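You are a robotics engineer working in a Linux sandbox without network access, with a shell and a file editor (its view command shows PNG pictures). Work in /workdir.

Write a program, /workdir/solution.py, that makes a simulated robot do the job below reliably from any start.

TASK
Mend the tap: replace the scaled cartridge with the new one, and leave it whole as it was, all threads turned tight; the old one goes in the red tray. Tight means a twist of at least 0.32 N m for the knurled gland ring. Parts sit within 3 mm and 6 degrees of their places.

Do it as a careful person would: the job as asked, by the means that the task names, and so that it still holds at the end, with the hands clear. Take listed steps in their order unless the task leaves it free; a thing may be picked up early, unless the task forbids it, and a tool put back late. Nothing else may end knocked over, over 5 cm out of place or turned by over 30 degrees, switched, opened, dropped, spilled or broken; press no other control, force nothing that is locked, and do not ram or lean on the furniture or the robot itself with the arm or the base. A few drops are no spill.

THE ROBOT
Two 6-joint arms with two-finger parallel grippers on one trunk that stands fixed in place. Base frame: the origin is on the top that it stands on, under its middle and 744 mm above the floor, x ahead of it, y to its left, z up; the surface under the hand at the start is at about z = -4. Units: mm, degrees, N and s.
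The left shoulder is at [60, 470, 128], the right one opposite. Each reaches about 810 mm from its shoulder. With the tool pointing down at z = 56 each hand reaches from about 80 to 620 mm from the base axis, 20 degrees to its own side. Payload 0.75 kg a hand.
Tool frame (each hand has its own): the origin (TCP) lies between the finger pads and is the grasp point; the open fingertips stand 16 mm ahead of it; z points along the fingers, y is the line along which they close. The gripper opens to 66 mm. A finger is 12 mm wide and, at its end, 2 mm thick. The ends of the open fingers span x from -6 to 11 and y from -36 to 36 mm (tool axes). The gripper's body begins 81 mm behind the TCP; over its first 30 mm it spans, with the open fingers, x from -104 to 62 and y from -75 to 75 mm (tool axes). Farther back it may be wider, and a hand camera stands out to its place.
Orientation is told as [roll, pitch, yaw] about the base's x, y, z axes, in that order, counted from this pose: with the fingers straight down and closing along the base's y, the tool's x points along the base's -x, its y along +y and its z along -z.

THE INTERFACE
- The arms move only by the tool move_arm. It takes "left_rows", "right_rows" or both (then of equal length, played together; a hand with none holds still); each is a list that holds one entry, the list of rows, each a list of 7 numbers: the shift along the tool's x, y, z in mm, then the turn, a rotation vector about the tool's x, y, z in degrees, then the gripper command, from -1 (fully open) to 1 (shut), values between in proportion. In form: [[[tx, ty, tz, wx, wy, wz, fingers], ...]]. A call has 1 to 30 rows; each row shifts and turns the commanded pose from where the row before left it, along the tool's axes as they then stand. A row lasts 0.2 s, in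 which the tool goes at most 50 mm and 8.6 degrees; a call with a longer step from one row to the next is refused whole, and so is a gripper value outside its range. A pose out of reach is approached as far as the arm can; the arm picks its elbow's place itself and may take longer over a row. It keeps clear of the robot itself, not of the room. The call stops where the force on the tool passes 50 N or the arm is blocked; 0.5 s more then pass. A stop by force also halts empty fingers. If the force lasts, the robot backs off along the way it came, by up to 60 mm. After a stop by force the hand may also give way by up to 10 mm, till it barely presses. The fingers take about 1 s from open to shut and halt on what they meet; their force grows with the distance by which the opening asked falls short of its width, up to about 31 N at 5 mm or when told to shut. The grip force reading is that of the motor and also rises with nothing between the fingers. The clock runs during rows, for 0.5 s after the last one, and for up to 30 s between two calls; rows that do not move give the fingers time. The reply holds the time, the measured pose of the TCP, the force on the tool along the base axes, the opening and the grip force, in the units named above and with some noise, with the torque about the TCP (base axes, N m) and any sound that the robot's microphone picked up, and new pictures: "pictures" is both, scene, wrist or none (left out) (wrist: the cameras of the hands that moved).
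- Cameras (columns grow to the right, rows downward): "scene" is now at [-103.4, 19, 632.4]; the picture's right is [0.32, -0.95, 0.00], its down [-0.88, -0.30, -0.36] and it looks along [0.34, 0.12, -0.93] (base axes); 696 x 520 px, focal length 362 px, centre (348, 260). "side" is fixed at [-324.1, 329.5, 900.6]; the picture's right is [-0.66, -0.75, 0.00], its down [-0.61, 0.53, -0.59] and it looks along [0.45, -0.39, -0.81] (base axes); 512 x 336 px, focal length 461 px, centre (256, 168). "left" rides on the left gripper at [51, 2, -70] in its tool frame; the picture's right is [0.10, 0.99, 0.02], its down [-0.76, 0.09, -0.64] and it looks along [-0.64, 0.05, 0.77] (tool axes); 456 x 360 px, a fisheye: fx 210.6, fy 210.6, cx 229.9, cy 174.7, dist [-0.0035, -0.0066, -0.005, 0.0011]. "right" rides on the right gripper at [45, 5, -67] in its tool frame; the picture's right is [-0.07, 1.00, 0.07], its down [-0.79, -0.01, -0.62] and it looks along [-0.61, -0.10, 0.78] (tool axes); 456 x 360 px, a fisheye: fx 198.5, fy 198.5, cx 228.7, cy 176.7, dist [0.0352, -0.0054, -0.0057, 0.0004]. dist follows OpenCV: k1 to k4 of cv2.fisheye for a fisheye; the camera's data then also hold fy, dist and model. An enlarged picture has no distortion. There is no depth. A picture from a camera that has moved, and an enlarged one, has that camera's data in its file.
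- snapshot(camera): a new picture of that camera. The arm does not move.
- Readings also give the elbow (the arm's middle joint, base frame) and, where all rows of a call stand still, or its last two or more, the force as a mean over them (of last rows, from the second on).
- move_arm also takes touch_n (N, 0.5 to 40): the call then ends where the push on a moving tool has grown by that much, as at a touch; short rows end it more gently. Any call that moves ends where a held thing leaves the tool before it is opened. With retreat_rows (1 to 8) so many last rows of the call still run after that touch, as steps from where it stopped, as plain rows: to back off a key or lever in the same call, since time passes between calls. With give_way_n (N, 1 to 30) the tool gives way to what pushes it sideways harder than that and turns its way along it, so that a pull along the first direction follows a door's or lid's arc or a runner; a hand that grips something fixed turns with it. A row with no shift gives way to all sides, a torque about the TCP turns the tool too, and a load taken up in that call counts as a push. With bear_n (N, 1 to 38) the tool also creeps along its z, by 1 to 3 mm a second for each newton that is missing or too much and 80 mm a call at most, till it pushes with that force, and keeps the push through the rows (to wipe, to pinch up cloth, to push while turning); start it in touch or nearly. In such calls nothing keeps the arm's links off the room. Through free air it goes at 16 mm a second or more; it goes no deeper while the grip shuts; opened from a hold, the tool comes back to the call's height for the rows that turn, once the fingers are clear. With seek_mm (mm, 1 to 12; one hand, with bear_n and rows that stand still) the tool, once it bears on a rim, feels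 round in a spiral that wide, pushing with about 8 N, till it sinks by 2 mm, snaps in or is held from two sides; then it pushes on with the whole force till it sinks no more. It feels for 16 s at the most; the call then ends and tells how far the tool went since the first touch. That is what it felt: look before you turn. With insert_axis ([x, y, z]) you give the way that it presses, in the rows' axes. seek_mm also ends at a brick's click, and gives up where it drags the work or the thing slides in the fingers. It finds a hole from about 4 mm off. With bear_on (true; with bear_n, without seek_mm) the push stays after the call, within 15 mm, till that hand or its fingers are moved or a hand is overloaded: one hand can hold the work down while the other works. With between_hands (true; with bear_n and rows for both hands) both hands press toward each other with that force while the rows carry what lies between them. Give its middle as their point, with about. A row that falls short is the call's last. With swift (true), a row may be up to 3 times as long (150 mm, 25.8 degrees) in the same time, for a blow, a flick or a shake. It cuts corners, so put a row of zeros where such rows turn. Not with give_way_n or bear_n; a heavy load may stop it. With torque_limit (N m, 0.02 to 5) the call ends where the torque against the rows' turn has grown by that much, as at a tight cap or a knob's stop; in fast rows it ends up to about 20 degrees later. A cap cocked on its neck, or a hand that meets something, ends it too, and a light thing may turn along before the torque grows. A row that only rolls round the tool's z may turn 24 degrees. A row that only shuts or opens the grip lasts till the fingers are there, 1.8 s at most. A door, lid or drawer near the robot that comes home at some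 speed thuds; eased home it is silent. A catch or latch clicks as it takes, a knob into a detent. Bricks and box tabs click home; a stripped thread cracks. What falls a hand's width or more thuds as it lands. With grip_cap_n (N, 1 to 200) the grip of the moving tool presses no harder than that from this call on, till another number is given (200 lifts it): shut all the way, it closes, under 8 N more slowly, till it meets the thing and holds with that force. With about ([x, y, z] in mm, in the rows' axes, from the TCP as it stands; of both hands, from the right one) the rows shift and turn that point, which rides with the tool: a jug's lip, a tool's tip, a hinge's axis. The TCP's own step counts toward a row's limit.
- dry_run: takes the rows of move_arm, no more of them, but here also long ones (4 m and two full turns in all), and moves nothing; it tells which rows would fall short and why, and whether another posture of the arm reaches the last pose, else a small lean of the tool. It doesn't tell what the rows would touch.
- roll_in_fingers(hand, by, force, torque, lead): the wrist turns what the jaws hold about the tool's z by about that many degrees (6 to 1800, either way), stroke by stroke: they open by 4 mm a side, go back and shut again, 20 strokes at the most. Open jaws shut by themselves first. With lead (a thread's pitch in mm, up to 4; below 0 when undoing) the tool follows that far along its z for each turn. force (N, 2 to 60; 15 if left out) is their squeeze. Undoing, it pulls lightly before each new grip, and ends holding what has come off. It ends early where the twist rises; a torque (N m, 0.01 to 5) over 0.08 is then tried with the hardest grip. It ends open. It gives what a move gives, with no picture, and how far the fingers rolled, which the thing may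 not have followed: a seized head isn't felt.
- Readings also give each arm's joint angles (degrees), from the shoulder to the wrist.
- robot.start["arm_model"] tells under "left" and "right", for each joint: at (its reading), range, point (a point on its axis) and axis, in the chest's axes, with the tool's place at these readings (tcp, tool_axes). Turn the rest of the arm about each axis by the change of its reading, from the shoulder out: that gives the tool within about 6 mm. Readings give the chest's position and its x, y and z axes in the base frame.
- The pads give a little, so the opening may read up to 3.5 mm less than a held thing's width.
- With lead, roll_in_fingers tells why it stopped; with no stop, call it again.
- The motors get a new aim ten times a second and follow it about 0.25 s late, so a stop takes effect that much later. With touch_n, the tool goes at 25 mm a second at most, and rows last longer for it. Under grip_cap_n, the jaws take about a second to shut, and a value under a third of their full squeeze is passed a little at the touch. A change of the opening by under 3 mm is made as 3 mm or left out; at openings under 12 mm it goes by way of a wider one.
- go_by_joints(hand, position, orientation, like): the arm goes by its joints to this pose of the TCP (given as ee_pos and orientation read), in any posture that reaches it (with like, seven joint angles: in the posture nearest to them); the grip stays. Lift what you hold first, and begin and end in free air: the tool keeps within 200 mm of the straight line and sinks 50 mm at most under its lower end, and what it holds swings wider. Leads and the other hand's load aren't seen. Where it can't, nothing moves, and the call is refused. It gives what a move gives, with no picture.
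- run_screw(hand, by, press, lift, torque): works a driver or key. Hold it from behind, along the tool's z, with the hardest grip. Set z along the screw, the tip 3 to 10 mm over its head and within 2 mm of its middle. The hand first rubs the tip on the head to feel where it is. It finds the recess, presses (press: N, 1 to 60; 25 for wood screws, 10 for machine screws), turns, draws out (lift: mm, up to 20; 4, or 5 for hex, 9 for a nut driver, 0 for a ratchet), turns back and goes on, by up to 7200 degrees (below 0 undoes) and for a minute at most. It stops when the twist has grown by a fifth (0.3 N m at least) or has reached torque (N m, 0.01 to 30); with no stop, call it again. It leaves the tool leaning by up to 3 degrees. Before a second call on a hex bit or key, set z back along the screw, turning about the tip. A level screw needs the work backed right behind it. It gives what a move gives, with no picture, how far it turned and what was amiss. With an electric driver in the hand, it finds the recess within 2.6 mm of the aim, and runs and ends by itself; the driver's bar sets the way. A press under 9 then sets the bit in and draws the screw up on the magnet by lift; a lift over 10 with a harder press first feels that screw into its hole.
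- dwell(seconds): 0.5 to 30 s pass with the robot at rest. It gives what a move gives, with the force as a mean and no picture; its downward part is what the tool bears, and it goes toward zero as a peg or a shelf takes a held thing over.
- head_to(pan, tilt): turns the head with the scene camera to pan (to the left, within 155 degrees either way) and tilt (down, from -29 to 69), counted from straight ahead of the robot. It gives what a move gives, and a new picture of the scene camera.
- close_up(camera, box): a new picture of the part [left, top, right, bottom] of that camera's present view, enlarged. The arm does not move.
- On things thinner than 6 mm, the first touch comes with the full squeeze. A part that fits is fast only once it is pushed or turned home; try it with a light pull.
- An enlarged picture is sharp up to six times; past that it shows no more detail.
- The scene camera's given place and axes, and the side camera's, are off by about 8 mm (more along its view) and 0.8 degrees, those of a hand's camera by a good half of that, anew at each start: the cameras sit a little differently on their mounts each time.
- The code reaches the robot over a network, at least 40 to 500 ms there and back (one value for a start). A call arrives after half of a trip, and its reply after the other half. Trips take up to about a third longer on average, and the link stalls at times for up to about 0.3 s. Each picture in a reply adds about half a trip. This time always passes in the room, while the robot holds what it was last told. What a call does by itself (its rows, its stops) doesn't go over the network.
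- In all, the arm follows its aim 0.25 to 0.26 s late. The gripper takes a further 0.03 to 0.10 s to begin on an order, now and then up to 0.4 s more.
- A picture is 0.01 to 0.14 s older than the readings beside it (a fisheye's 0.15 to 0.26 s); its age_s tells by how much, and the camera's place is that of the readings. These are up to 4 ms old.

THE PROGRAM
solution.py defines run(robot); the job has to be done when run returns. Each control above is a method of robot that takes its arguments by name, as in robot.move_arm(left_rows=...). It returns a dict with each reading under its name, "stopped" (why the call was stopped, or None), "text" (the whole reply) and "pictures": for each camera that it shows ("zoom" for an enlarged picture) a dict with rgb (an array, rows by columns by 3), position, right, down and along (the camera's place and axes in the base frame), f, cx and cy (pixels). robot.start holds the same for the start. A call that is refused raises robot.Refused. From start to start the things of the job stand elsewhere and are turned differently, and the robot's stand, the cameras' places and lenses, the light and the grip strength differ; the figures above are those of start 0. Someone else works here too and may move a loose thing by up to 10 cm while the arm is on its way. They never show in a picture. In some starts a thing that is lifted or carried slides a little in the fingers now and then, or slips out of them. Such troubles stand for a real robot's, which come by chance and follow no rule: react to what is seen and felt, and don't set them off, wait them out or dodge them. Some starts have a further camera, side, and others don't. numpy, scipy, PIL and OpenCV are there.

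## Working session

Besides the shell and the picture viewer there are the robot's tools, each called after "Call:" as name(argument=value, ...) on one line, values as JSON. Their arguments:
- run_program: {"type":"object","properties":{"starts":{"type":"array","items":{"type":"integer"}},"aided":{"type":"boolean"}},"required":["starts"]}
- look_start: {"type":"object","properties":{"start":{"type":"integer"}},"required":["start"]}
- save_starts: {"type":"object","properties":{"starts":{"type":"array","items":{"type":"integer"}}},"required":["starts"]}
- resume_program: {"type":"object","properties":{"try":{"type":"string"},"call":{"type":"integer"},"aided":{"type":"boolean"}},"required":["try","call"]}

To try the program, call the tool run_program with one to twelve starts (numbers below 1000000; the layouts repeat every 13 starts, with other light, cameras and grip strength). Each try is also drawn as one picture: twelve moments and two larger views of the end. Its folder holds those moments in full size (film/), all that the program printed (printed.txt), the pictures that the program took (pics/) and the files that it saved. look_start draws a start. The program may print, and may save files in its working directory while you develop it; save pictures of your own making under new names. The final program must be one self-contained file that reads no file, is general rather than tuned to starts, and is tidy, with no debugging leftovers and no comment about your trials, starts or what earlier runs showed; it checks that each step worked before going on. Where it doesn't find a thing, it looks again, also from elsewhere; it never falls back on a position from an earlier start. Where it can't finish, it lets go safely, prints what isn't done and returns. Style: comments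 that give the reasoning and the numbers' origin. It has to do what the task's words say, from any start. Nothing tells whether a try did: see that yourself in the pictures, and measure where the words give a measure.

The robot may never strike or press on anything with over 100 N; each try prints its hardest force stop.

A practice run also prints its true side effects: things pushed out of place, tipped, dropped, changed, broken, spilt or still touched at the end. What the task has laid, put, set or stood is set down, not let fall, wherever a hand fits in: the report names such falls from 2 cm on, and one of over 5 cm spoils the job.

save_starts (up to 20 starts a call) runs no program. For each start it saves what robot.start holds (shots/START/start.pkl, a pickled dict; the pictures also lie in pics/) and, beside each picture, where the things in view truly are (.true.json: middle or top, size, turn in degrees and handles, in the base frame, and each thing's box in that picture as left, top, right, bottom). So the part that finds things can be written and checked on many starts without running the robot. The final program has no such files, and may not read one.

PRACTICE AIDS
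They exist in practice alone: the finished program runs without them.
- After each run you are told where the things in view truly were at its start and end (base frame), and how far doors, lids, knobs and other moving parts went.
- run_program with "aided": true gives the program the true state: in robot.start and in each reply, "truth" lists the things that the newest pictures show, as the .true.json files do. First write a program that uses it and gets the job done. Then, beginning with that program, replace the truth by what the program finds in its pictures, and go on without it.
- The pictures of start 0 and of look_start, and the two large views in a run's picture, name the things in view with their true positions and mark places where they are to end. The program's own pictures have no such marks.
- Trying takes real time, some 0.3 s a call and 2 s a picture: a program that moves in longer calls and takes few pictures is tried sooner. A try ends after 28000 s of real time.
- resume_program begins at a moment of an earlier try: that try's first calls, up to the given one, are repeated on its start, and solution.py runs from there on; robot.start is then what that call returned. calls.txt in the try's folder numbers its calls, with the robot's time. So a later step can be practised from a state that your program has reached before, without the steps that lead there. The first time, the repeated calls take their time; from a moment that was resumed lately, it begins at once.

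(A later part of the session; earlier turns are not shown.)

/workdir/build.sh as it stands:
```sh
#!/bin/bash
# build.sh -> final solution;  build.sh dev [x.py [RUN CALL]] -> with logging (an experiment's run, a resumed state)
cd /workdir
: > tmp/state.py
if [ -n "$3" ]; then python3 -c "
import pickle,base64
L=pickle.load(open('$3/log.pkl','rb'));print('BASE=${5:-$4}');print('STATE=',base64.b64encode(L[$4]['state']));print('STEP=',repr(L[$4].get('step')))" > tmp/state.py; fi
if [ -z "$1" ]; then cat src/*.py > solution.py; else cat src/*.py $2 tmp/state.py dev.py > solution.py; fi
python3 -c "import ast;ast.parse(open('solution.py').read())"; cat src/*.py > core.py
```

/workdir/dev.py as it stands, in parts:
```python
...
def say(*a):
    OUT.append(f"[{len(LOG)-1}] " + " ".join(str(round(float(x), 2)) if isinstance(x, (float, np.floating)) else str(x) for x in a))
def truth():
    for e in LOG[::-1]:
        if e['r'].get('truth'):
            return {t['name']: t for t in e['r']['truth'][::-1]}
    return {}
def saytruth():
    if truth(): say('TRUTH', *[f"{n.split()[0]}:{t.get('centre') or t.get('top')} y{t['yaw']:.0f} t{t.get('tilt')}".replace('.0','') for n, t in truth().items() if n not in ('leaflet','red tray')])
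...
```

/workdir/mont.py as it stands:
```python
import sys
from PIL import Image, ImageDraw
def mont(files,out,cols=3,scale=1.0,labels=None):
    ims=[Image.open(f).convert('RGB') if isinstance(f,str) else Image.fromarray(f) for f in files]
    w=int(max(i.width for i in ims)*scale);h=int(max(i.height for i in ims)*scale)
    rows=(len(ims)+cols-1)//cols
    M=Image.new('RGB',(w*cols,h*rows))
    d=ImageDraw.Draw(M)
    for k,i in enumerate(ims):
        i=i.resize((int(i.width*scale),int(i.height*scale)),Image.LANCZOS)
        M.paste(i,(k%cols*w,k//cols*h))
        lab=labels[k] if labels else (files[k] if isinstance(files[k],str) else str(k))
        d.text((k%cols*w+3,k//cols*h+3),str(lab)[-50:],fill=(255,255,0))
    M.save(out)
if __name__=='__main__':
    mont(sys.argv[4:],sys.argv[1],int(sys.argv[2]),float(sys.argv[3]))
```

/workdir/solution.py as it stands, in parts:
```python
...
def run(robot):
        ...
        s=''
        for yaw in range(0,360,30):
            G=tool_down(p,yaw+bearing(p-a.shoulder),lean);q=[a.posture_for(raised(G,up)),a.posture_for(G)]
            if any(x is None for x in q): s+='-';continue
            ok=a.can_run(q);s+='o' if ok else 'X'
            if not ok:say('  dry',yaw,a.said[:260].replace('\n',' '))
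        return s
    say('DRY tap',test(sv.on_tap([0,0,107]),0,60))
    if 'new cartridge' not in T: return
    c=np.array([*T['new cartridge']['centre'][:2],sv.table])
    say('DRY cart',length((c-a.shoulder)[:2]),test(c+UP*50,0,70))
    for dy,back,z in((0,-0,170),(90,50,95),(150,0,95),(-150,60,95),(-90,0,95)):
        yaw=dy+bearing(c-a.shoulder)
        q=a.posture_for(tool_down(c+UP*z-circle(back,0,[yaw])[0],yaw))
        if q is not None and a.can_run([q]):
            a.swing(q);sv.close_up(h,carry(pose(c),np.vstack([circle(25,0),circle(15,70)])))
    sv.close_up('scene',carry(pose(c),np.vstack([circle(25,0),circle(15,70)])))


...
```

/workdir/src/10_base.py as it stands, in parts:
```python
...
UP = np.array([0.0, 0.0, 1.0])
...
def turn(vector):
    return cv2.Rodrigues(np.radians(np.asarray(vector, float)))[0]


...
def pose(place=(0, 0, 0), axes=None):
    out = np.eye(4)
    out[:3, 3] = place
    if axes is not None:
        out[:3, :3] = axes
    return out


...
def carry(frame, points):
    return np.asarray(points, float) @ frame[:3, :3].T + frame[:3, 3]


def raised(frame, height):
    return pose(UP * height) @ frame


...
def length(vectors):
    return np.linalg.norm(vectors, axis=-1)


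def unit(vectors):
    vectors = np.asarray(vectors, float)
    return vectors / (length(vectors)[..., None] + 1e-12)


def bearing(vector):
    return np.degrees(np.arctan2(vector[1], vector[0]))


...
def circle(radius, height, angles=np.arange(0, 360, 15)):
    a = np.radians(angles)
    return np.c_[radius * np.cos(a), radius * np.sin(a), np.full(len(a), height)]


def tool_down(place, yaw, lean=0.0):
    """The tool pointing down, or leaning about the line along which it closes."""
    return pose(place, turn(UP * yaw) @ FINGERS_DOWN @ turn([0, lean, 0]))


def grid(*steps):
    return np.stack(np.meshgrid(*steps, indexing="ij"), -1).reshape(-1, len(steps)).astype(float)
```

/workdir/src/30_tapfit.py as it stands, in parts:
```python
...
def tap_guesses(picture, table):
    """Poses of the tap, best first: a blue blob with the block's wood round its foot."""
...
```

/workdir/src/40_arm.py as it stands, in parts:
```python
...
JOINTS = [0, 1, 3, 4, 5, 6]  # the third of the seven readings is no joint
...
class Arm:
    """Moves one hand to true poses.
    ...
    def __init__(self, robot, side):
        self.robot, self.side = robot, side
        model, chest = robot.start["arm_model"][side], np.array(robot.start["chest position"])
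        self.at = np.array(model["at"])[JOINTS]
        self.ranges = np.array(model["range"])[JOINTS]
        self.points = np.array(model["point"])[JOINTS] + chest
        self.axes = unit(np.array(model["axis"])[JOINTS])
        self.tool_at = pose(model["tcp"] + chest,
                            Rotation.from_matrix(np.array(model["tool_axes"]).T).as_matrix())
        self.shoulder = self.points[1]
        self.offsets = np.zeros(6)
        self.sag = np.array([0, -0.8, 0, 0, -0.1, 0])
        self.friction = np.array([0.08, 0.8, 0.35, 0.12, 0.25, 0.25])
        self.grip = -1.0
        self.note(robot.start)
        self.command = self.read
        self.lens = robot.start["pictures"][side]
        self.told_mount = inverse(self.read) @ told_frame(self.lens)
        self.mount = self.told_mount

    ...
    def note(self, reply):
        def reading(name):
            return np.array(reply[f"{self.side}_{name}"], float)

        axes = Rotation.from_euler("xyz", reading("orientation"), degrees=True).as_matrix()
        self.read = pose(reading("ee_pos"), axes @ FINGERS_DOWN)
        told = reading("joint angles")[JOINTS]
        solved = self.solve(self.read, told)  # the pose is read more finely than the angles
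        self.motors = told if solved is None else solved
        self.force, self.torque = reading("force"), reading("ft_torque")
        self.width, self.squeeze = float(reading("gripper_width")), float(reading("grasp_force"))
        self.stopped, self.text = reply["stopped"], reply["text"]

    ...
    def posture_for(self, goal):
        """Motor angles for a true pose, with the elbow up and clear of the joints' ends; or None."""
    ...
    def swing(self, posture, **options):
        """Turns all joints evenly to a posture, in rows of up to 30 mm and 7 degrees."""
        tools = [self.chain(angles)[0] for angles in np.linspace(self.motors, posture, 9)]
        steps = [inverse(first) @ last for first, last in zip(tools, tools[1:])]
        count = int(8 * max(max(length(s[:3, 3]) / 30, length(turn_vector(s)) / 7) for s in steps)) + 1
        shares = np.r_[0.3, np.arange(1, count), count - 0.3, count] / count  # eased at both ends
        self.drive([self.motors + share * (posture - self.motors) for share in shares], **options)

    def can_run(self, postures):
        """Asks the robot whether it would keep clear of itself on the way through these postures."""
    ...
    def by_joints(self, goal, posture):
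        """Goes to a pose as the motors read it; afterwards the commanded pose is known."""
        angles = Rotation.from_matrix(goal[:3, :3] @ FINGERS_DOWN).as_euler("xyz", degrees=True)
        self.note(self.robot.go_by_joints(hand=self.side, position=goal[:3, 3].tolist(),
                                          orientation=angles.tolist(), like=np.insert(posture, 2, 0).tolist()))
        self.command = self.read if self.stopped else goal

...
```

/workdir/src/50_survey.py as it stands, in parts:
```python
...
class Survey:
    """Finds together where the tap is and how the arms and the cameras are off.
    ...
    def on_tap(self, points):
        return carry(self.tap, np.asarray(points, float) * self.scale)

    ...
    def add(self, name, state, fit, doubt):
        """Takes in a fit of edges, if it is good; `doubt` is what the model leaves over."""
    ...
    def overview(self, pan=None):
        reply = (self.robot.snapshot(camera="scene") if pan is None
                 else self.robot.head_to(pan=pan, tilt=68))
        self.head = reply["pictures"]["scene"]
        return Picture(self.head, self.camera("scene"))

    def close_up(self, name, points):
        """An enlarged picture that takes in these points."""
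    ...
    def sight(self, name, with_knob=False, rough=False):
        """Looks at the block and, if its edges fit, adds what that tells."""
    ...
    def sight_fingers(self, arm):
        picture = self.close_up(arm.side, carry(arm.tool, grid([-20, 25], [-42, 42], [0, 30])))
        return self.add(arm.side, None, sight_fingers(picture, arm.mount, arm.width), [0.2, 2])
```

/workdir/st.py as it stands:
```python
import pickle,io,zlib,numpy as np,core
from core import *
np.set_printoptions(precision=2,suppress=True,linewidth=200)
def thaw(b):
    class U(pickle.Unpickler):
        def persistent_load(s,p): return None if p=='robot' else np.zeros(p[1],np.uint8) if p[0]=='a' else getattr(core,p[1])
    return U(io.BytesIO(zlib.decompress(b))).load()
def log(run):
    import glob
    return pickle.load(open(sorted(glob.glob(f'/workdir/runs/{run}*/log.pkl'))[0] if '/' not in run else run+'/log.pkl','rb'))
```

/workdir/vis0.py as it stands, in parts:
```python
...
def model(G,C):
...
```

```bash
cd /workdir && python3 - <<'E'
s=open('src/40_arm.py').read()
s=s.replace('''        self.at = np.array(model["at"])[JOINTS]
''','''        # The left arm's readings are mirrored; counted this way, both arms are alike.
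        self.signs = np.array([-1, 1, 1, -1, 1, -1]) if side == "left" else np.ones(6)
        self.at = np.array(model["at"])[JOINTS] * self.signs
''')
s=s.replace('''unit(np.array(model["axis"])[JOINTS])''','''unit(np.array(model["axis"])[JOINTS]) * self.signs[:, None]''')
s=s.replace('''reading("joint angles")[JOINTS]''','''reading("joint angles")[JOINTS] * self.signs''')
s=s.replace("np.insert(posture, 2, 0)","np.insert(posture * self.signs, 2, 0)")
open('src/40_arm.py','w').write(s)
s=open('src/50_survey.py').read()
s=s.replace("return self.add(arm.side, None, sight_fingers(picture, arm.mount, arm.width), [0.2, 2])","fit = sight_fingers(picture, arm.mount, arm.width)\n        return fit[2] > 0.9 and self.add(arm.side, None, fit, [0.2, 2])")
open('src/50_survey.py','w').write(s)
E
cat > x3.py <<'E'


def run(robot):
    arms={s:Arm(robot,s) for s in('left','right')};sv=Survey(robot,arms)
    for a in arms.values():
        sg=np.sign(a.shoulder[1])
        a.swing(a.posture_for(tool_down([276,sg*391,330],-sg*20)));a.rest=a.motors
        a.by_joints(a.command,a.motors)
    pic=sv.overview(0)
    for g in tap_guesses(pic,-4):
        sv.first_guess=sv.tap=g
        if sv.sight('scene',True,True): break
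    say('tap',sv.tap[:3,3],sv.scale);saytruth();T=truth()
    sv.close_up('scene',grid([-120,320],[-400,400],[0]))
    near,far=sorted(arms.values(),key=lambda a:length(a.shoulder-sv.tap[:3,3]))
    for a in(far,near):
        h=a.side;hd=bearing(sv.tap[:3,3]-a.shoulder);out=circle(1,0,[hd])[0];a.fs=False
        def view(back,z,dy,l):
            G=tool_down(sv.on_tap([0,0,z])-out*back,hd,l)@pose(axes=turn([0,0,dy]))
            q=a.posture_for(G);say('VIEW',back,z,dy,l,q)
            if q is not None and a.can_run([q]): a.swing(q);a.fs=a.fs or sv.sight_fingers(a);sv.sight(h,True,True)
            else: say('NO',getattr(a,'said',''))
        for v in(((60,220,0,-20),(0,175,0,-20)) if a is far else ((0,230,60,0),(0,185,-70,0),(0,180,60,0))):view(*v)
        say('survey', sv.tap[:3, 3], sv.scale*100,sv.unknowns[11:])
        if a is far:a.swing(a.rest)
    a=near;h=a.side
    def test(p,cands,up):
        s=''
        for yaw,lean in cands:
            G=tool_down(p,yaw+bearing(p-a.shoulder),lean);q=[a.posture_for(raised(G,u)) for u in(up,up/2,0)]
            if any(x is None for x in q): s+='-';continue
            ok=a.can_run(q);s+='o' if ok else 'X'
            if not ok:say('  dry',yaw,lean,a.said[:260].replace('\n',' '))
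        return s
    say('DRY tap',test(sv.on_tap([0,0,107]),[(y,0) for y in range(-160,161,40)],60))
    if 'new cartridge' not in T: return
    c=np.array([*T['new cartridge']['centre'][:2],sv.table])
    say('DRY cart',length((c-a.shoulder)[:2]),test(c+UP*50,[(0,0),(45,0),(90,0),(-90,0),(0,10),(0,20),(0,30)],130))
    sv.close_up('scene',carry(pose(c),np.vstack([circle(45,0),circle(35,70)])))
E
./build.sh dev x3.py
```

```text
(no output)
```

Call:
run_program(starts=[0,1,2,3,4,5,6,7,9,10,11,12], aided=true)

```text
start 0: the program ran to its end; ended at 43 s after 42 calls; force stops 0; side effects: none; picture: runs/016_start0/film.png
truly, at the start (base frame, mm): new cartridge middle [110.0, -191.0, 28.0], turned -107.0 degrees; knurled gland ring middle [111.0, -55.0, 96.0], turned -99.0 degrees; blue tap knob middle [111.0, -55.0, 129.0], turned -99.0 degrees; red tray top [151.0, 264.0, 0.0], turned -98.0 degrees; leaflet middle [316.0, -243.0, 121.0], turned -82.0 degrees; red tray middle [151.0, 264.0, 11.0], turned -98.0 degrees
truly, at the end (base frame, mm): new cartridge middle [110.0, -191.0, 28.0], turned -107.0 degrees; knurled gland ring middle [111.0, -55.0, 96.0], turned -99.0 degrees; blue tap knob middle [111.0, -55.0, 129.0], turned -99.0 degrees; red tray top [151.0, 264.0, 0.0], turned -98.0 degrees; leaflet middle [316.0, -243.0, 121.0], turned -82.0 degrees; red tray middle [151.0, 264.0, 11.0], turned -98.0 degrees

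start 1: the program ran to its end; ended at 39 s after 42 calls; force stops 0; side effects: none; picture: runs/016_start1/film.png
truly, at the start (base frame, mm): new cartridge middle [67.0, -342.0, 23.0], turned -125.0 degrees; knurled gland ring middle [107.0, -121.0, 89.0], turned -99.0 degrees; blue tap knob middle [107.0, -121.0, 121.0], turned -99.0 degrees; red tray top [142.0, 188.0, -4.0], turned -80.0 degrees; leaflet middle [336.0, -167.0, 132.0], turned -92.0 degrees
truly, at the end (base frame, mm): new cartridge middle [67.0, -342.0, 23.0], turned -125.0 degrees; knurled gland ring middle [107.0, -121.0, 89.0], turned -99.0 degrees; blue tap knob middle [107.0, -121.0, 121.0], turned -99.0 degrees; red tray top [142.0, 188.0, -4.0], turned -80.0 degrees; leaflet middle [336.0, -167.0, 132.0], turned -92.0 degrees; red tray middle [142.0, 188.0, 7.0], turned -80.0 degrees

start 2: the program ran to its end; ended at 37 s after 42 calls; force stops 0; side effects: none; picture: runs/016_start2/film.png
truly, at the start (base frame, mm): new cartridge middle [158.0, -313.0, 22.0], turned -94.0 degrees; knurled gland ring middle [137.0, -90.0, 88.0], turned 109.0 degrees; blue tap knob middle [137.0, -90.0, 119.0], turned -81.0 degrees; red tray top [48.0, 228.0, -6.0], turned -111.0 degrees; leaflet middle [358.0, -244.0, 125.0], turned -69.0 degrees
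truly, at the end (base frame, mm): new cartridge middle [158.0, -313.0, 22.0], turned -94.0 degrees; knurled gland ring middle [137.0, -90.0, 88.0], turned 109.0 degrees; blue tap knob middle [137.0, -90.0, 119.0], turned -81.0 degrees; red tray top [48.0, 228.0, -6.0], turned -111.0 degrees; leaflet middle [358.0, -244.0, 125.0], turned -69.0 degrees; red tray middle [48.0, 228.0, 5.0], turned -111.0 degrees

start 3: the program ran to its end; ended at 51 s after 42 calls; force stops 0; side effects: none; picture: runs/016_start3/film.png
truly, at the start (base frame, mm): new cartridge middle [49.0, -226.0, 31.0], turned -108.0 degrees; knurled gland ring middle [119.0, -40.0, 99.0], turned -63.0 degrees; blue tap knob middle [119.0, -40.0, 130.0], turned -97.0 degrees; red tray top [81.0, 187.0, 4.0], turned -81.0 degrees; leaflet middle [324.0, -73.0, 126.0], turned -104.0 degrees; red tray middle [81.0, 187.0, 15.0], turned -81.0 degrees
truly, at the end (base frame, mm): new cartridge middle [49.0, -226.0, 31.0], turned -108.0 degrees; knurled gland ring middle [119.0, -40.0, 99.0], turned -63.0 degrees; blue tap knob middle [119.0, -40.0, 130.0], turned -97.0 degrees; red tray top [81.0, 187.0, 4.0], turned -81.0 degrees; leaflet middle [324.0, -73.0, 126.0], turned -104.0 degrees; red tray middle [81.0, 187.0, 15.0], turned -81.0 degrees

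start 4: the program ran to its end; ended at 43 s after 42 calls; force stops 0; side effects: none; picture: runs/016_start4/film.png
truly, at the start (base frame, mm): new cartridge middle [5.0, -339.0, 23.0], turned -99.0 degrees; knurled gland ring middle [114.0, -108.0, 90.0], turned -91.0 degrees; blue tap knob middle [114.0, -108.0, 122.0], turned -91.0 degrees; red tray top [110.0, 204.0, -5.0], turned -86.0 degrees; leaflet middle [342.0, -169.0, 121.0], turned -84.0 degrees
truly, at the end (base frame, mm): new cartridge middle [5.0, -339.0, 23.0], turned -99.0 degrees; knurled gland ring middle [114.0, -108.0, 90.0], turned -91.0 degrees; blue tap knob middle [114.0, -108.0, 122.0], turned -91.0 degrees; red tray top [110.0, 204.0, -5.0], turned -86.0 degrees; leaflet middle [342.0, -169.0, 121.0], turned -84.0 degrees; red tray middle [110.0, 204.0, 6.0], turned -86.0 degrees

start 5: the program ran to its end; ended at 44 s after 42 calls; force stops 0; side effects: none; picture: runs/016_start5/film.png
truly, at the start (base frame, mm): new cartridge middle [36.0, -243.0, 24.0], turned -102.0 degrees; knurled gland ring middle [121.0, -21.0, 90.0], turned -5.0 degrees; blue tap knob middle [121.0, -21.0, 122.0], turned -99.0 degrees; scaled cartridge middle [121.0, -21.0, 93.0], turned -99.0 degrees; red tray top [176.0, 265.0, -4.0], turned -109.0 degrees; leaflet middle [328.0, -225.0, 120.0], turned -85.0 degrees; red tray middle [176.0, 265.0, 7.0], turned -109.0 degrees
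truly, at the end (base frame, mm): new cartridge middle [36.0, -243.0, 24.0], turned -102.0 degrees; knurled gland ring middle [121.0, -21.0, 90.0], turned -5.0 degrees; blue tap knob middle [121.0, -21.0, 122.0], turned -99.0 degrees; scaled cartridge middle [121.0, -21.0, 93.0], turned -99.0 degrees; red tray top [176.0, 265.0, -4.0], turned -109.0 degrees; leaflet middle [328.0, -225.0, 120.0], turned -85.0 degrees; red tray middle [176.0, 265.0, 7.0], turned -109.0 degrees

start 6: the program ran to its end; ended at 41 s after 42 calls; force stops 0; side effects: none; picture: runs/016_start6/film.png
truly, at the start (base frame, mm): new cartridge middle [140.0, -357.0, 21.0], turned -61.0 degrees; knurled gland ring middle [116.0, -125.0, 87.0], turned -90.0 degrees; blue tap knob middle [116.0, -125.0, 118.0], turned -90.0 degrees; red tray top [92.0, 191.0, -5.0], turned -84.0 degrees; leaflet middle [369.0, -219.0, 133.0], turned -107.0 degrees
truly, at the end (base frame, mm): new cartridge middle [140.0, -357.0, 21.0], turned -61.0 degrees; knurled gland ring middle [116.0, -125.0, 87.0], turned -90.0 degrees; blue tap knob middle [116.0, -125.0, 118.0], turned -90.0 degrees; red tray top [92.0, 191.0, -5.0], turned -84.0 degrees; leaflet middle [369.0, -219.0, 133.0], turned -107.0 degrees; red tray middle [92.0, 191.0, 6.0], turned -84.0 degrees

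start 7: the program ran to its end; ended at 47 s after 42 calls; force stops 0; side effects: none; picture: runs/016_start7/film.png
truly, at the start (base frame, mm): new cartridge middle [145.0, -345.0, 28.0], turned -105.0 degrees; knurled gland ring middle [130.0, -104.0, 96.0], turned -88.0 degrees; blue tap knob middle [130.0, -104.0, 129.0], turned -88.0 degrees; red tray top [188.0, 110.0, -1.0], turned -100.0 degrees; leaflet middle [363.0, -194.0, 123.0], turned -70.0 degrees
truly, at the end (base frame, mm): new cartridge middle [145.0, -345.0, 28.0], turned -105.0 degrees; knurled gland ring middle [130.0, -104.0, 96.0], turned -88.0 degrees; blue tap knob middle [130.0, -104.0, 129.0], turned -88.0 degrees; red tray top [188.0, 110.0, -1.0], turned -100.0 degrees; leaflet middle [363.0, -194.0, 123.0], turned -70.0 degrees; red tray middle [188.0, 110.0, 10.0], turned -100.0 degrees

start 9: the program ran to its end; ended at 44 s after 39 calls; force stops 0; side effects: none; picture: runs/016_start9/film.png
truly, at the start (base frame, mm): new cartridge middle [63.0, -52.0, 26.0], turned -111.0 degrees; knurled gland ring middle [93.0, 119.0, 92.0], turned -154.0 degrees; blue tap knob middle [93.0, 119.0, 122.0], turned -105.0 degrees; red tray top [248.0, 371.0, -1.0], turned -137.0 degrees; red tray middle [248.0, 371.0, 11.0], turned -137.0 degrees
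truly, at the end (base frame, mm): new cartridge middle [63.0, -52.0, 26.0], turned -111.0 degrees; knurled gland ring middle [93.0, 119.0, 92.0], turned -154.0 degrees; blue tap knob middle [93.0, 119.0, 122.0], turned -105.0 degrees; red tray top [248.0, 371.0, -1.0], turned -137.0 degrees; leaflet middle [283.0, -86.0, 122.0], turned -87.0 degrees; red tray middle [248.0, 371.0, 11.0], turned -137.0 degrees

start 10: the program ran to its end; ended at 42 s after 42 calls; force stops 0; side effects: none; picture: runs/016_start10/film.png
truly, at the start (base frame, mm): new cartridge middle [98.0, -253.0, 26.0], turned -66.0 degrees; knurled gland ring middle [139.0, -104.0, 92.0], turned -123.0 degrees; blue tap knob middle [139.0, -104.0, 122.0], turned -86.0 degrees; red tray top [125.0, 226.0, -1.0], turned -115.0 degrees; leaflet middle [437.0, -69.0, 131.0], turned -69.0 degrees
truly, at the end (base frame, mm): new cartridge middle [98.0, -253.0, 26.0], turned -66.0 degrees; knurled gland ring middle [139.0, -104.0, 92.0], turned -123.0 degrees; blue tap knob middle [139.0, -104.0, 122.0], turned -86.0 degrees; red tray top [125.0, 226.0, -1.0], turned -115.0 degrees; leaflet middle [437.0, -69.0, 131.0], turned -69.0 degrees; red tray middle [125.0, 226.0, 11.0], turned -115.0 degrees

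start 11: the program ran to its end; ended at 53 s after 43 calls; force stops 0; side effects: none; picture: runs/016_start11/film.png
truly, at the start (base frame, mm): new cartridge middle [177.0, -262.0, 30.0], turned -100.0 degrees; knurled gland ring middle [139.0, -121.0, 100.0], turned -27.0 degrees; blue tap knob middle [139.0, -121.0, 131.0], turned -88.0 degrees; red tray top [58.0, 172.0, 2.0], turned -86.0 degrees; leaflet middle [359.0, -267.0, 131.0], turned -89.0 degrees
truly, at the end (base frame, mm): new cartridge middle [177.0, -262.0, 30.0], turned -100.0 degrees; knurled gland ring middle [139.0, -121.0, 100.0], turned -27.0 degrees; blue tap knob middle [139.0, -121.0, 131.0], turned -88.0 degrees; red tray top [58.0, 172.0, 2.0], turned -86.0 degrees; leaflet middle [359.0, -267.0, 131.0], turned -89.0 degrees; red tray middle [58.0, 172.0, 12.0], turned -86.0 degrees

start 12: the program ran to its end; ended at 46 s after 42 calls; force stops 0; side effects: none; picture: runs/016_start12/film.png
truly, at the start (base frame, mm): new cartridge middle [127.0, -345.0, 32.0], turned -115.0 degrees; knurled gland ring middle [128.0, -122.0, 100.0], turned -2.0 degrees; blue tap knob middle [128.0, -122.0, 132.0], turned -93.0 degrees; red tray top [128.0, 156.0, 3.0], turned -61.0 degrees; leaflet middle [401.0, -256.0, 136.0], turned -109.0 degrees
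truly, at the end (base frame, mm): new cartridge middle [127.0, -345.0, 32.0], turned -115.0 degrees; knurled gland ring middle [128.0, -122.0, 100.0], turned -2.0 degrees; blue tap knob middle [128.0, -122.0, 132.0], turned -93.0 degrees; red tray top [128.0, 156.0, 3.0], turned -61.0 degrees; leaflet middle [401.0, -256.0, 136.0], turned -109.0 degrees; red tray middle [128.0, 156.0, 14.0], turned -61.0 degrees
```

```bash
cd /workdir; for s in 0 1 2 3 4 5 6 7 9 10 11 12; do f=runs/016_start$s/out.txt; echo "== $s" $(grep DRY $f | cut -d' ' -f3-) $(grep -c "NO " $f) $(grep "fit sight" $f | awk '{print substr($3,7,1) $5}') $(grep survey $f | tail -1 | cut -c13-45) $(grep "fit sight_tap" $f | tail -1 | cut -d'd' -f2-); done; python3 - <<'E'
from st import *
from mont import mont
S=[0,2,3,4,5,6,7,9,10,11,12,1]
ims=[]
for s in S:
    L=log(f'runs/016_start{s}');ims.append(L[7]['r']['pictures']['zoom']['rgb'][60:460])
mont(ims,'tmp/a.png',3,.7,[str(s) for s in S])
E
```

```text
== 0 tap ooooooooo cart 283.44 ooooooo 0 t1.0 f0.96 t0.94 t0.96 f1.0 t1.0 t0.99 t0.99 [115.88 -55.22 -3.86] 103.02 [-5 [-0.42 -0.03 0.13] [-0.19 -0. 0.21]
== 1 tap ooooooooo cart 128.09 XXXXooX 0 t1.0 f0.98 t1.0 t0.97 f0.99 t1.0 t0.99 t0.9 [ 110.38 -120.86 -6.03] 99.95 [ [ 0.19 -0.06 0.35] [0.03 0.05 0.02]
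== 2 tap ooooooooo cart 185.13 ooooooo 0 t1.0 f0.96 t1.0 t1.0 f1.0 t1.0 t0.98 t1.0 [138.05 -88.94 -6.26] 99.5 [-9.2 [-0.19 0.06 0.64] [-0.07 0.06 0.05]
== 3 tap ooooooooo cart 244.14 ooooooo 0 t0.92 f1.0 t0.9 t0.99 f0.99 t1.0 t1.0 t0.94 [115.16 -38. 3.75] 99.64 [-0. [ 0.03 -0.43 0.47] [0.16 0.02 0. ]
== 4 tap ooooooooo cart 142.13 oXXXooo 0 t0.94 f0.99 t0.97 t1.0 f0.99 t1.0 t0.99 t0.94 [ 115.96 -109.17 -11.65] 102.18 [-0.44 -0.14 0.07] [-0.01 0.19 0.12]
== 5 tap ooooooooo cart 228.27 ooooooo 0 t0.9 f1.0 t0.97 t0.97 f1.0 t1.0 t0.99 t1.0 [119.65 -22.46 -5.89] 99.88 [ 4. [-0.33 0.25 0.03] [-0.16 -0.01 -0. ]
== 6 tap ooooooooo cart 138.45 oXXXooo 0 t0.91 f0.97 t0.97 t0.96 f1.0 t0.95 t1.0 t0.96 [ 114.7 -126.63 -9.35] 98.87 [ [-0.75 -0. -0.07] [0.04 0.25 0.17]
== 7 tap ooooooooo cart 151.11 ooXXooo 0 t0.91 f0.95 t1.0 t0.99 f0.94 t1.0 t1.0 t0.96 [ 134.13 -106.4 0.23] 102.37 [-0.46 0.4 0.63] [-0.13 0.04 0.09]
== 9 tap ooooooooo cart 522.11 Xooo--- 0 t1.0 f0.96 t0.92 t0.96 f0.97 t1.0 t0.98 t1.0 [ 94.86 117.38 -1.2 ] 97.66 [-3. [ 1.53 -0.61 -0.36] [-0.26 -0.35 -0.06]
== 10 tap ooooooooo cart 220.32 ooooooo 0 t0.95 f0.97 t0.9 t1.0 f1.0 t1.0 t1.0 t0.96 [ 136.6 -103.19 -2.91] 96.79 [ [0.09 0.01 0.73] [-0.09 0. 0.1 ]
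== 11 tap ooooooooo cart 238.7 ooooooo 0 t0.98 f0.76 t1.0 f0.9 t1.0 f1.0 t1.0 t1.0 t0.97 [ 140.74 -121.46 -0.97] 102.77 [1.24 0.19 0.17] [ 0.03 -0.67 0.16]
== 12 tap ooooooooo cart 141.91 oXXXooo 0 t1.0 f0.96 t0.93 t0.99 f1.0 t1.0 t0.96 t0.99 [ 131.03 -121.86 1.19] 103.18 [0.15 0.21 0.21] [ 0.06 -0.04 0.09]
```

View /workdir/tmp/a.png

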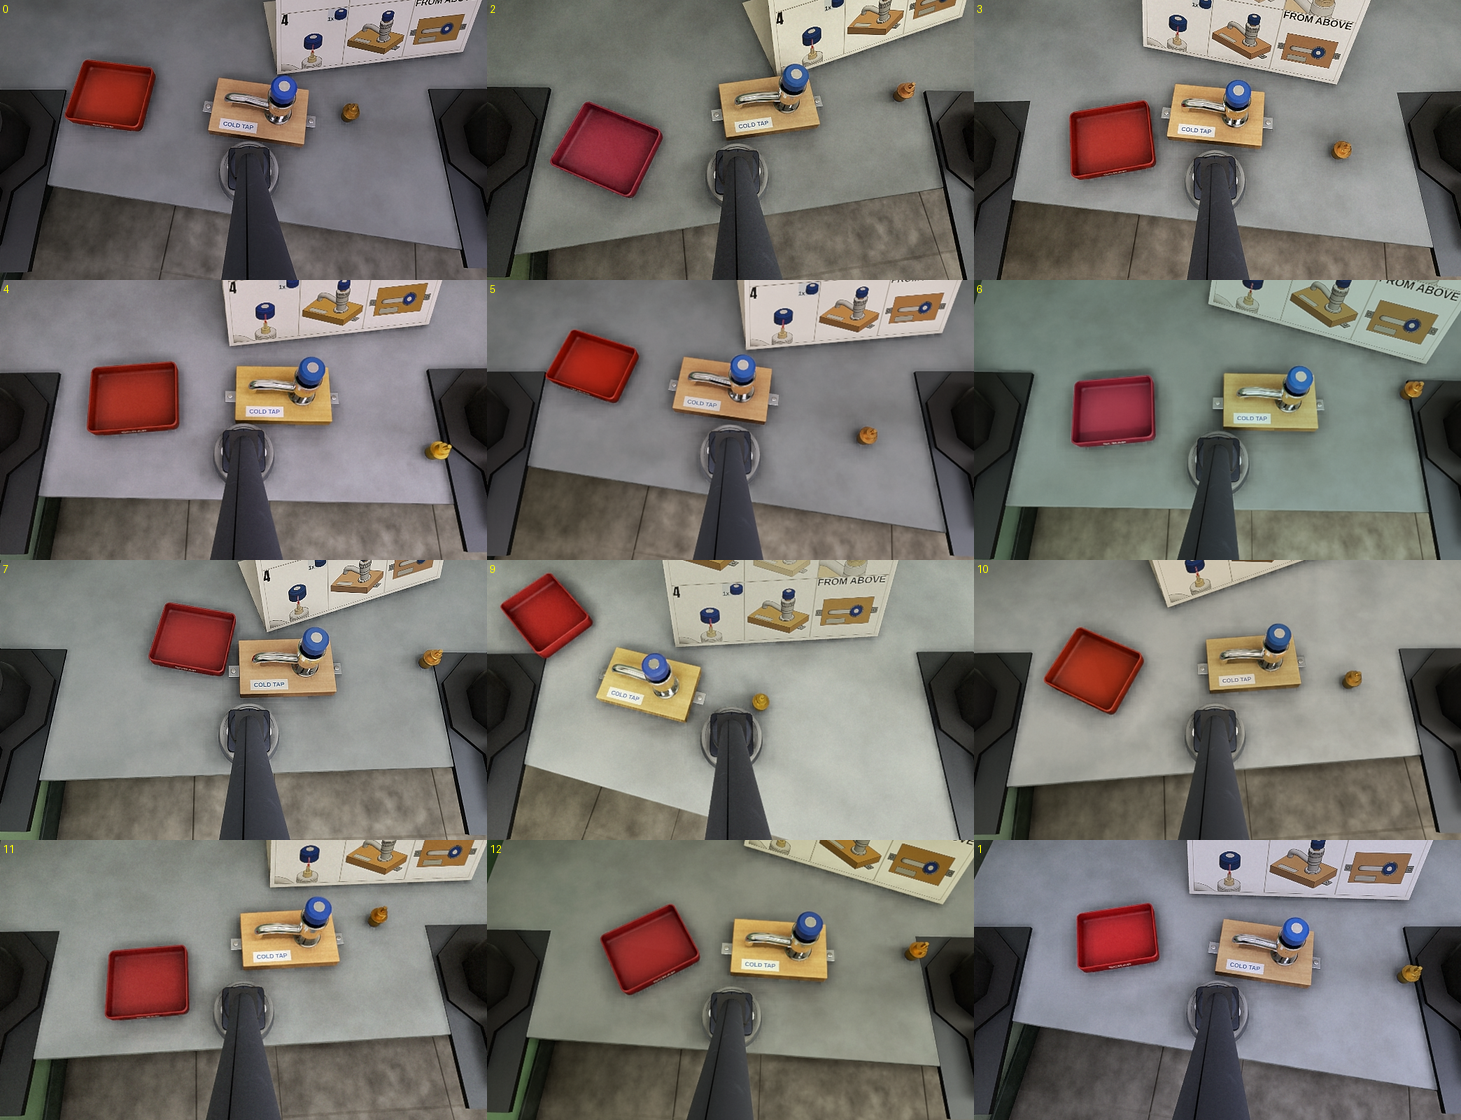

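```bash
cd /workdir && ls && wc -l src/*.py *.py && cat build.sh && cat src/10_base.py src/20_picture.py
```

```text
build.sh
core.py
dev.py
joints.py
jplot.py
kin.py
mont.py
old
pics
pics.py
runs
shots
solution.py
src
st.py
start0
tmp
vis0.py
x1.py
x2.py
x3.py
xh.py
    93 src/10_base.py
   157 src/20_picture.py
   102 src/30_tapfit.py
   195 src/40_arm.py
   122 src/50_survey.py
   669 core.py
    92 dev.py
    24 joints.py
    16 jplot.py
    31 kin.py
    16 mont.py
    17 pics.py
   800 solution.py
    10 st.py
    64 vis0.py
    48 x1.py
    22 x2.py
    39 x3.py
    10 xh.py
  2527 total
#!/bin/bash
# build.sh -> final solution;  build.sh dev [x.py [RUN CALL]] -> with logging (an experiment's run, a resumed state)
cd /workdir
: > tmp/state.py
if [ -n "$3" ]; then python3 -c "
import pickle,base64
L=pickle.load(open('$3/log.pkl','rb'));print('BASE=${5:-$4}');print('STATE=',base64.b64encode(L[$4]['state']));print('STEP=',repr(L[$4].get('step')))" > tmp/state.py; fi
if [ -z "$1" ]; then cat src/*.py > solution.py; else cat src/*.py $2 tmp/state.py dev.py > solution.py; fi
python3 -c "import ast;ast.parse(open('solution.py').read())"; cat src/*.py > core.py
import cv2
import numpy as np
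from scipy import ndimage
from scipy.optimize import least_squares
from scipy.spatial.transform import Rotation


class Trouble(Exception):
    """A step did not work."""


# ---------------------------------------------------------------- geometry
# A pose is a 4 x 4 matrix. Lengths are in mm, angles in degrees.

UP = np.array([0.0, 0.0, 1.0])
FINGERS_DOWN = np.diag([-1.0, 1.0, -1.0])  # the tool's axes at orientation 0


def turn(vector):
    return cv2.Rodrigues(np.radians(np.asarray(vector, float)))[0]


def turn_vector(matrix):
    return Rotation.from_matrix(matrix[:3, :3]).as_rotvec(degrees=True)


def pose(place=(0, 0, 0), axes=None):
    out = np.eye(4)
    out[:3, 3] = place
    if axes is not None:
        out[:3, :3] = axes
    return out


def nudge(six):
    """The pose of a shift (first three) and a turn (last three)."""
    return pose(six[:3], turn(six[3:]))


def inverse(frame):
    return pose(-frame[:3, 3] @ frame[:3, :3], frame[:3, :3].T)


def carry(frame, points):
    return np.asarray(points, float) @ frame[:3, :3].T + frame[:3, 3]


def raised(frame, height):
    return pose(UP * height) @ frame


def spun(frame, angle, about):
    """The frame turned about the vertical through a point."""
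    return pose(about, turn(UP * angle)) @ pose(-np.asarray(about)) @ frame


def between(first, last, share):
    spin = turn_vector(inverse(first) @ last)
    return pose(first[:3, 3] + share * (last[:3, 3] - first[:3, 3]),
                first[:3, :3] @ turn(spin * share))


def length(vectors):
    return np.linalg.norm(vectors, axis=-1)


def unit(vectors):
    vectors = np.asarray(vectors, float)
    return vectors / (length(vectors)[..., None] + 1e-12)


def bearing(vector):
    return np.degrees(np.arctan2(vector[1], vector[0]))


def wrapped(angle):
    return (angle + 180.0) % 360.0 - 180.0


def circle(radius, height, angles=np.arange(0, 360, 15)):
    a = np.radians(angles)
    return np.c_[radius * np.cos(a), radius * np.sin(a), np.full(len(a), height)]


def tool_down(place, yaw, lean=0.0):
    """The tool pointing down, or leaning about the line along which it closes."""
    return pose(place, turn(UP * yaw) @ FINGERS_DOWN @ turn([0, lean, 0]))


def grid(*steps):
    return np.stack(np.meshgrid(*steps, indexing="ij"), -1).reshape(-1, len(steps)).astype(float)


# ---------------------------------------------------------------- pictures

def told_frame(data):
    """A camera's pose as the robot tells it."""
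    axes = np.array([data["right"], data["down"], data["along"]]).T
    return pose(data["position"], Rotation.from_matrix(axes).as_matrix())


class Picture:
    """A picture without distortion, scaled so that the grey table is (1, 1, 1)."""

    def __init__(self, data, frame):
        self.frame = frame
        self.f = data["f"]
        self.centre = np.array([data["cx"], data["cy"]]) - 0.5  # counted in pixel middles
        raw = np.asarray(data["rgb"], np.float32)
        self.rgb = cv2.GaussianBlur(raw, (0, 0), 0.8) / self.table_colour(raw)
        self.size = np.array(raw.shape[1::-1])
        hsv = cv2.cvtColor(self.rgb, cv2.COLOR_RGB2HSV)
        self.hue, self.saturation, self.value = hsv.transpose(2, 0, 1)

    @staticmethod
    def table_colour(raw):
        """The commonest nearly neutral colour; casts reach a saturation of 0.2."""
        colours = cv2.blur(raw, (5, 5))[::4, ::4].reshape(-1, 3) + 1
        top = colours.max(1)
        neutral = (top > 65) & (colours.min(1) > 0.73 * top)
        if neutral.sum() < 100:
            return np.full(3, 140, np.float32)
        colours = colours[neutral]
        tints = colours / colours.sum(1, keepdims=True)
        off = length(tints - np.median(tints, axis=0))
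        return np.median(colours[off <= np.median(off)], axis=0)

    def pixels(self, points, frame=None):
        """Where points show; `frame` is the camera's pose in their axes."""
        frame = self.frame if frame is None else frame
        seen = (np.asarray(points, float) - frame[:3, 3]) @ frame[:3, :3]
        return seen[..., :2] / np.maximum(seen[..., 2:], 1.0) * self.f + self.centre

    def rays(self, pixels):
        flat = (np.asarray(pixels, float) - self.centre) / self.f
        return flat @ self.frame[:3, :2].T + self.frame[:3, 2]

    def on_level(self, pixels, height):
        rays = self.rays(pixels)
        return self.frame[:3, 3] + rays * (height - self.frame[2, 3]) / rays[..., 2:]

    def shows(self, pixels, margin=3):
        return ((pixels >= margin) & (pixels <= self.size - 1 - margin)).all(-1)

    def coloured(self, colour):
        hue, spread, saturation = colour
        return ((abs(wrapped(self.hue - hue)) < spread)
                & (self.saturation > saturation) & (self.value > 0.2))

    def black(self, grow=7):
        """The robot's own parts, with a border."""
        mask = ((self.value < 0.4) & (self.saturation * self.value < 0.1)).astype(np.uint8)
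        return cv2.dilate(mask, np.ones((grow, grow), np.uint8))

    def covered(self, solids, frame=None):
        """The mask of convex solids, each given by its points."""
        mask = np.zeros(self.value.shape, np.uint8)
        for points in solids:
            corners = np.clip(self.pixels(points, frame), -9999, 9999).astype(np.int32)
            cv2.fillConvexPoly(mask, cv2.convexHull(corners), 1)
        return mask


def sample(image, pixels):
    pixels = np.asarray(pixels, np.float32)
    grid = pixels.reshape(len(pixels), -1, 2)
    values = cv2.remap(image, grid, None, cv2.INTER_LINEAR, borderMode=cv2.BORDER_REPLICATE)
    return values.reshape(pixels.shape[:-1] + image.shape[2:])


# A model's edges are given as points and directions, such that the inside is
# on the left as the picture shows it. `frame` is the camera's pose in the
# model's axes. An image is either a plane that is greater inside, or in colour.

def line_points(first, last, count):
    """Points along an edge, short of its corners, and its direction at each."""
    first, last = np.array(first, float), np.array(last, float)
    shares = np.linspace(0.05, 0.95, count)[:, None]
    return first + shares * (last - first), np.tile(unit(last - first), (count, 1))


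def joined(edges):
    return [np.vstack(column) for column in zip(*edges)]


def edge_normals(picture, points, tangents, frame):
    pixels = picture.pixels(points, frame)
    along = unit(picture.pixels(points + 0.1 * tangents, frame) - pixels)
    return pixels, np.c_[-along[:, 1], along[:, 0]]


def nearby_edges(image, pixels, normals, reach):
    """The outermost clear edge within `reach` pixels along each normal, and its steepness."""
    steps = np.arange(reach + 1, -reach - 1.01, -0.5)
    values = sample(image, pixels[:, None] + normals[:, None] * steps[:, None])
    slopes = 2 * ndimage.gaussian_filter1d(values, 1.5, axis=1, order=1)
    slopes = length(slopes) if image.ndim == 3 else slopes
    clear = slopes[:, 1:-1] >= (0.4 if image.ndim == 3 else 1) * slopes[:, 1:-1].max(1, keepdims=True)
    best = (clear & (slopes[:, 1:-1] >= slopes[:, 2:])).argmax(1) + 1
    before, peak, after = (slopes[np.arange(len(best)), best + k] for k in (-1, 0, 1))
    fraction = np.clip((before - after) / (2 * (before - 2 * peak + after) - 1e-9), -1, 1)
    return pixels + normals * (steps[best] - 0.5 * fraction)[:, None], peak


def shift_onto(picture, image, edges, frame, shifts, gap):
    """Shifts the model by that one of `shifts` which gives most contrast across its edges."""
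    points, tangents = edges
    _, normals = edge_normals(picture, points, tangents, frame)
    pixels = picture.pixels(points + shifts[:, None], frame)
    smooth = cv2.GaussianBlur(image, (0, 0), gap / 2)
    contrast = sample(smooth, pixels - gap * normals) - sample(smooth, pixels + gap * normals)
    contrast = length(contrast) if image.ndim == 3 else contrast
    scores = (np.tanh(2 * contrast) * picture.shows(pixels)).mean(1)
    return pose(-shifts[scores.argmax()]) @ frame


def fit_edges(picture, image, edges_from, frame, spreads, reaches):
    """Refines `frame`, which may be off by about `spreads` (shift and turn of the model).

    Gives the pose, its information matrix and the share of the edge points in
    view that lie close to the model.
    """
    total = np.zeros(6)
    for reach in reaches:
        points, tangents = edges_from(frame)
        if len(points) < 20:
            return frame, None, 0.0
        pixels, normals = edge_normals(picture, points, tangents, frame)
        found, steepness = nearby_edges(image, pixels, normals, reach)
        use = picture.shows(pixels) & (steepness > 0.025)
        if use.sum() < 20:
            return frame, None, 0.0

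        def misses(six):
            off = picture.pixels(points[use], nudge(six) @ frame) - found[use]
            return np.r_[(off * normals[use]).sum(1), (total + six) / spreads]

        # Gauss-Newton steps in which stray edges count ever less.
        six, count = np.zeros(6), use.sum()
        rates = np.array([misses(1e-3 * axis) - misses(six) for axis in np.eye(6)]).T / 1e-3
        for width in reach * np.array([1, 0.5, 0.3, 0.2, 0.2, 0.2]):
            miss = misses(six)
            weights = np.r_[1 / (1 + (miss[:count] / width) ** 2), np.ones(6)]
            information = rates.T * weights @ rates
            six = six - np.linalg.solve(information, rates.T @ (weights * miss))
        close = abs(misses(six)[:count]) < reach / 3
        frame, total = nudge(six) @ frame, total + six
    return frame, information, close.sum() / picture.shows(pixels).sum()
```

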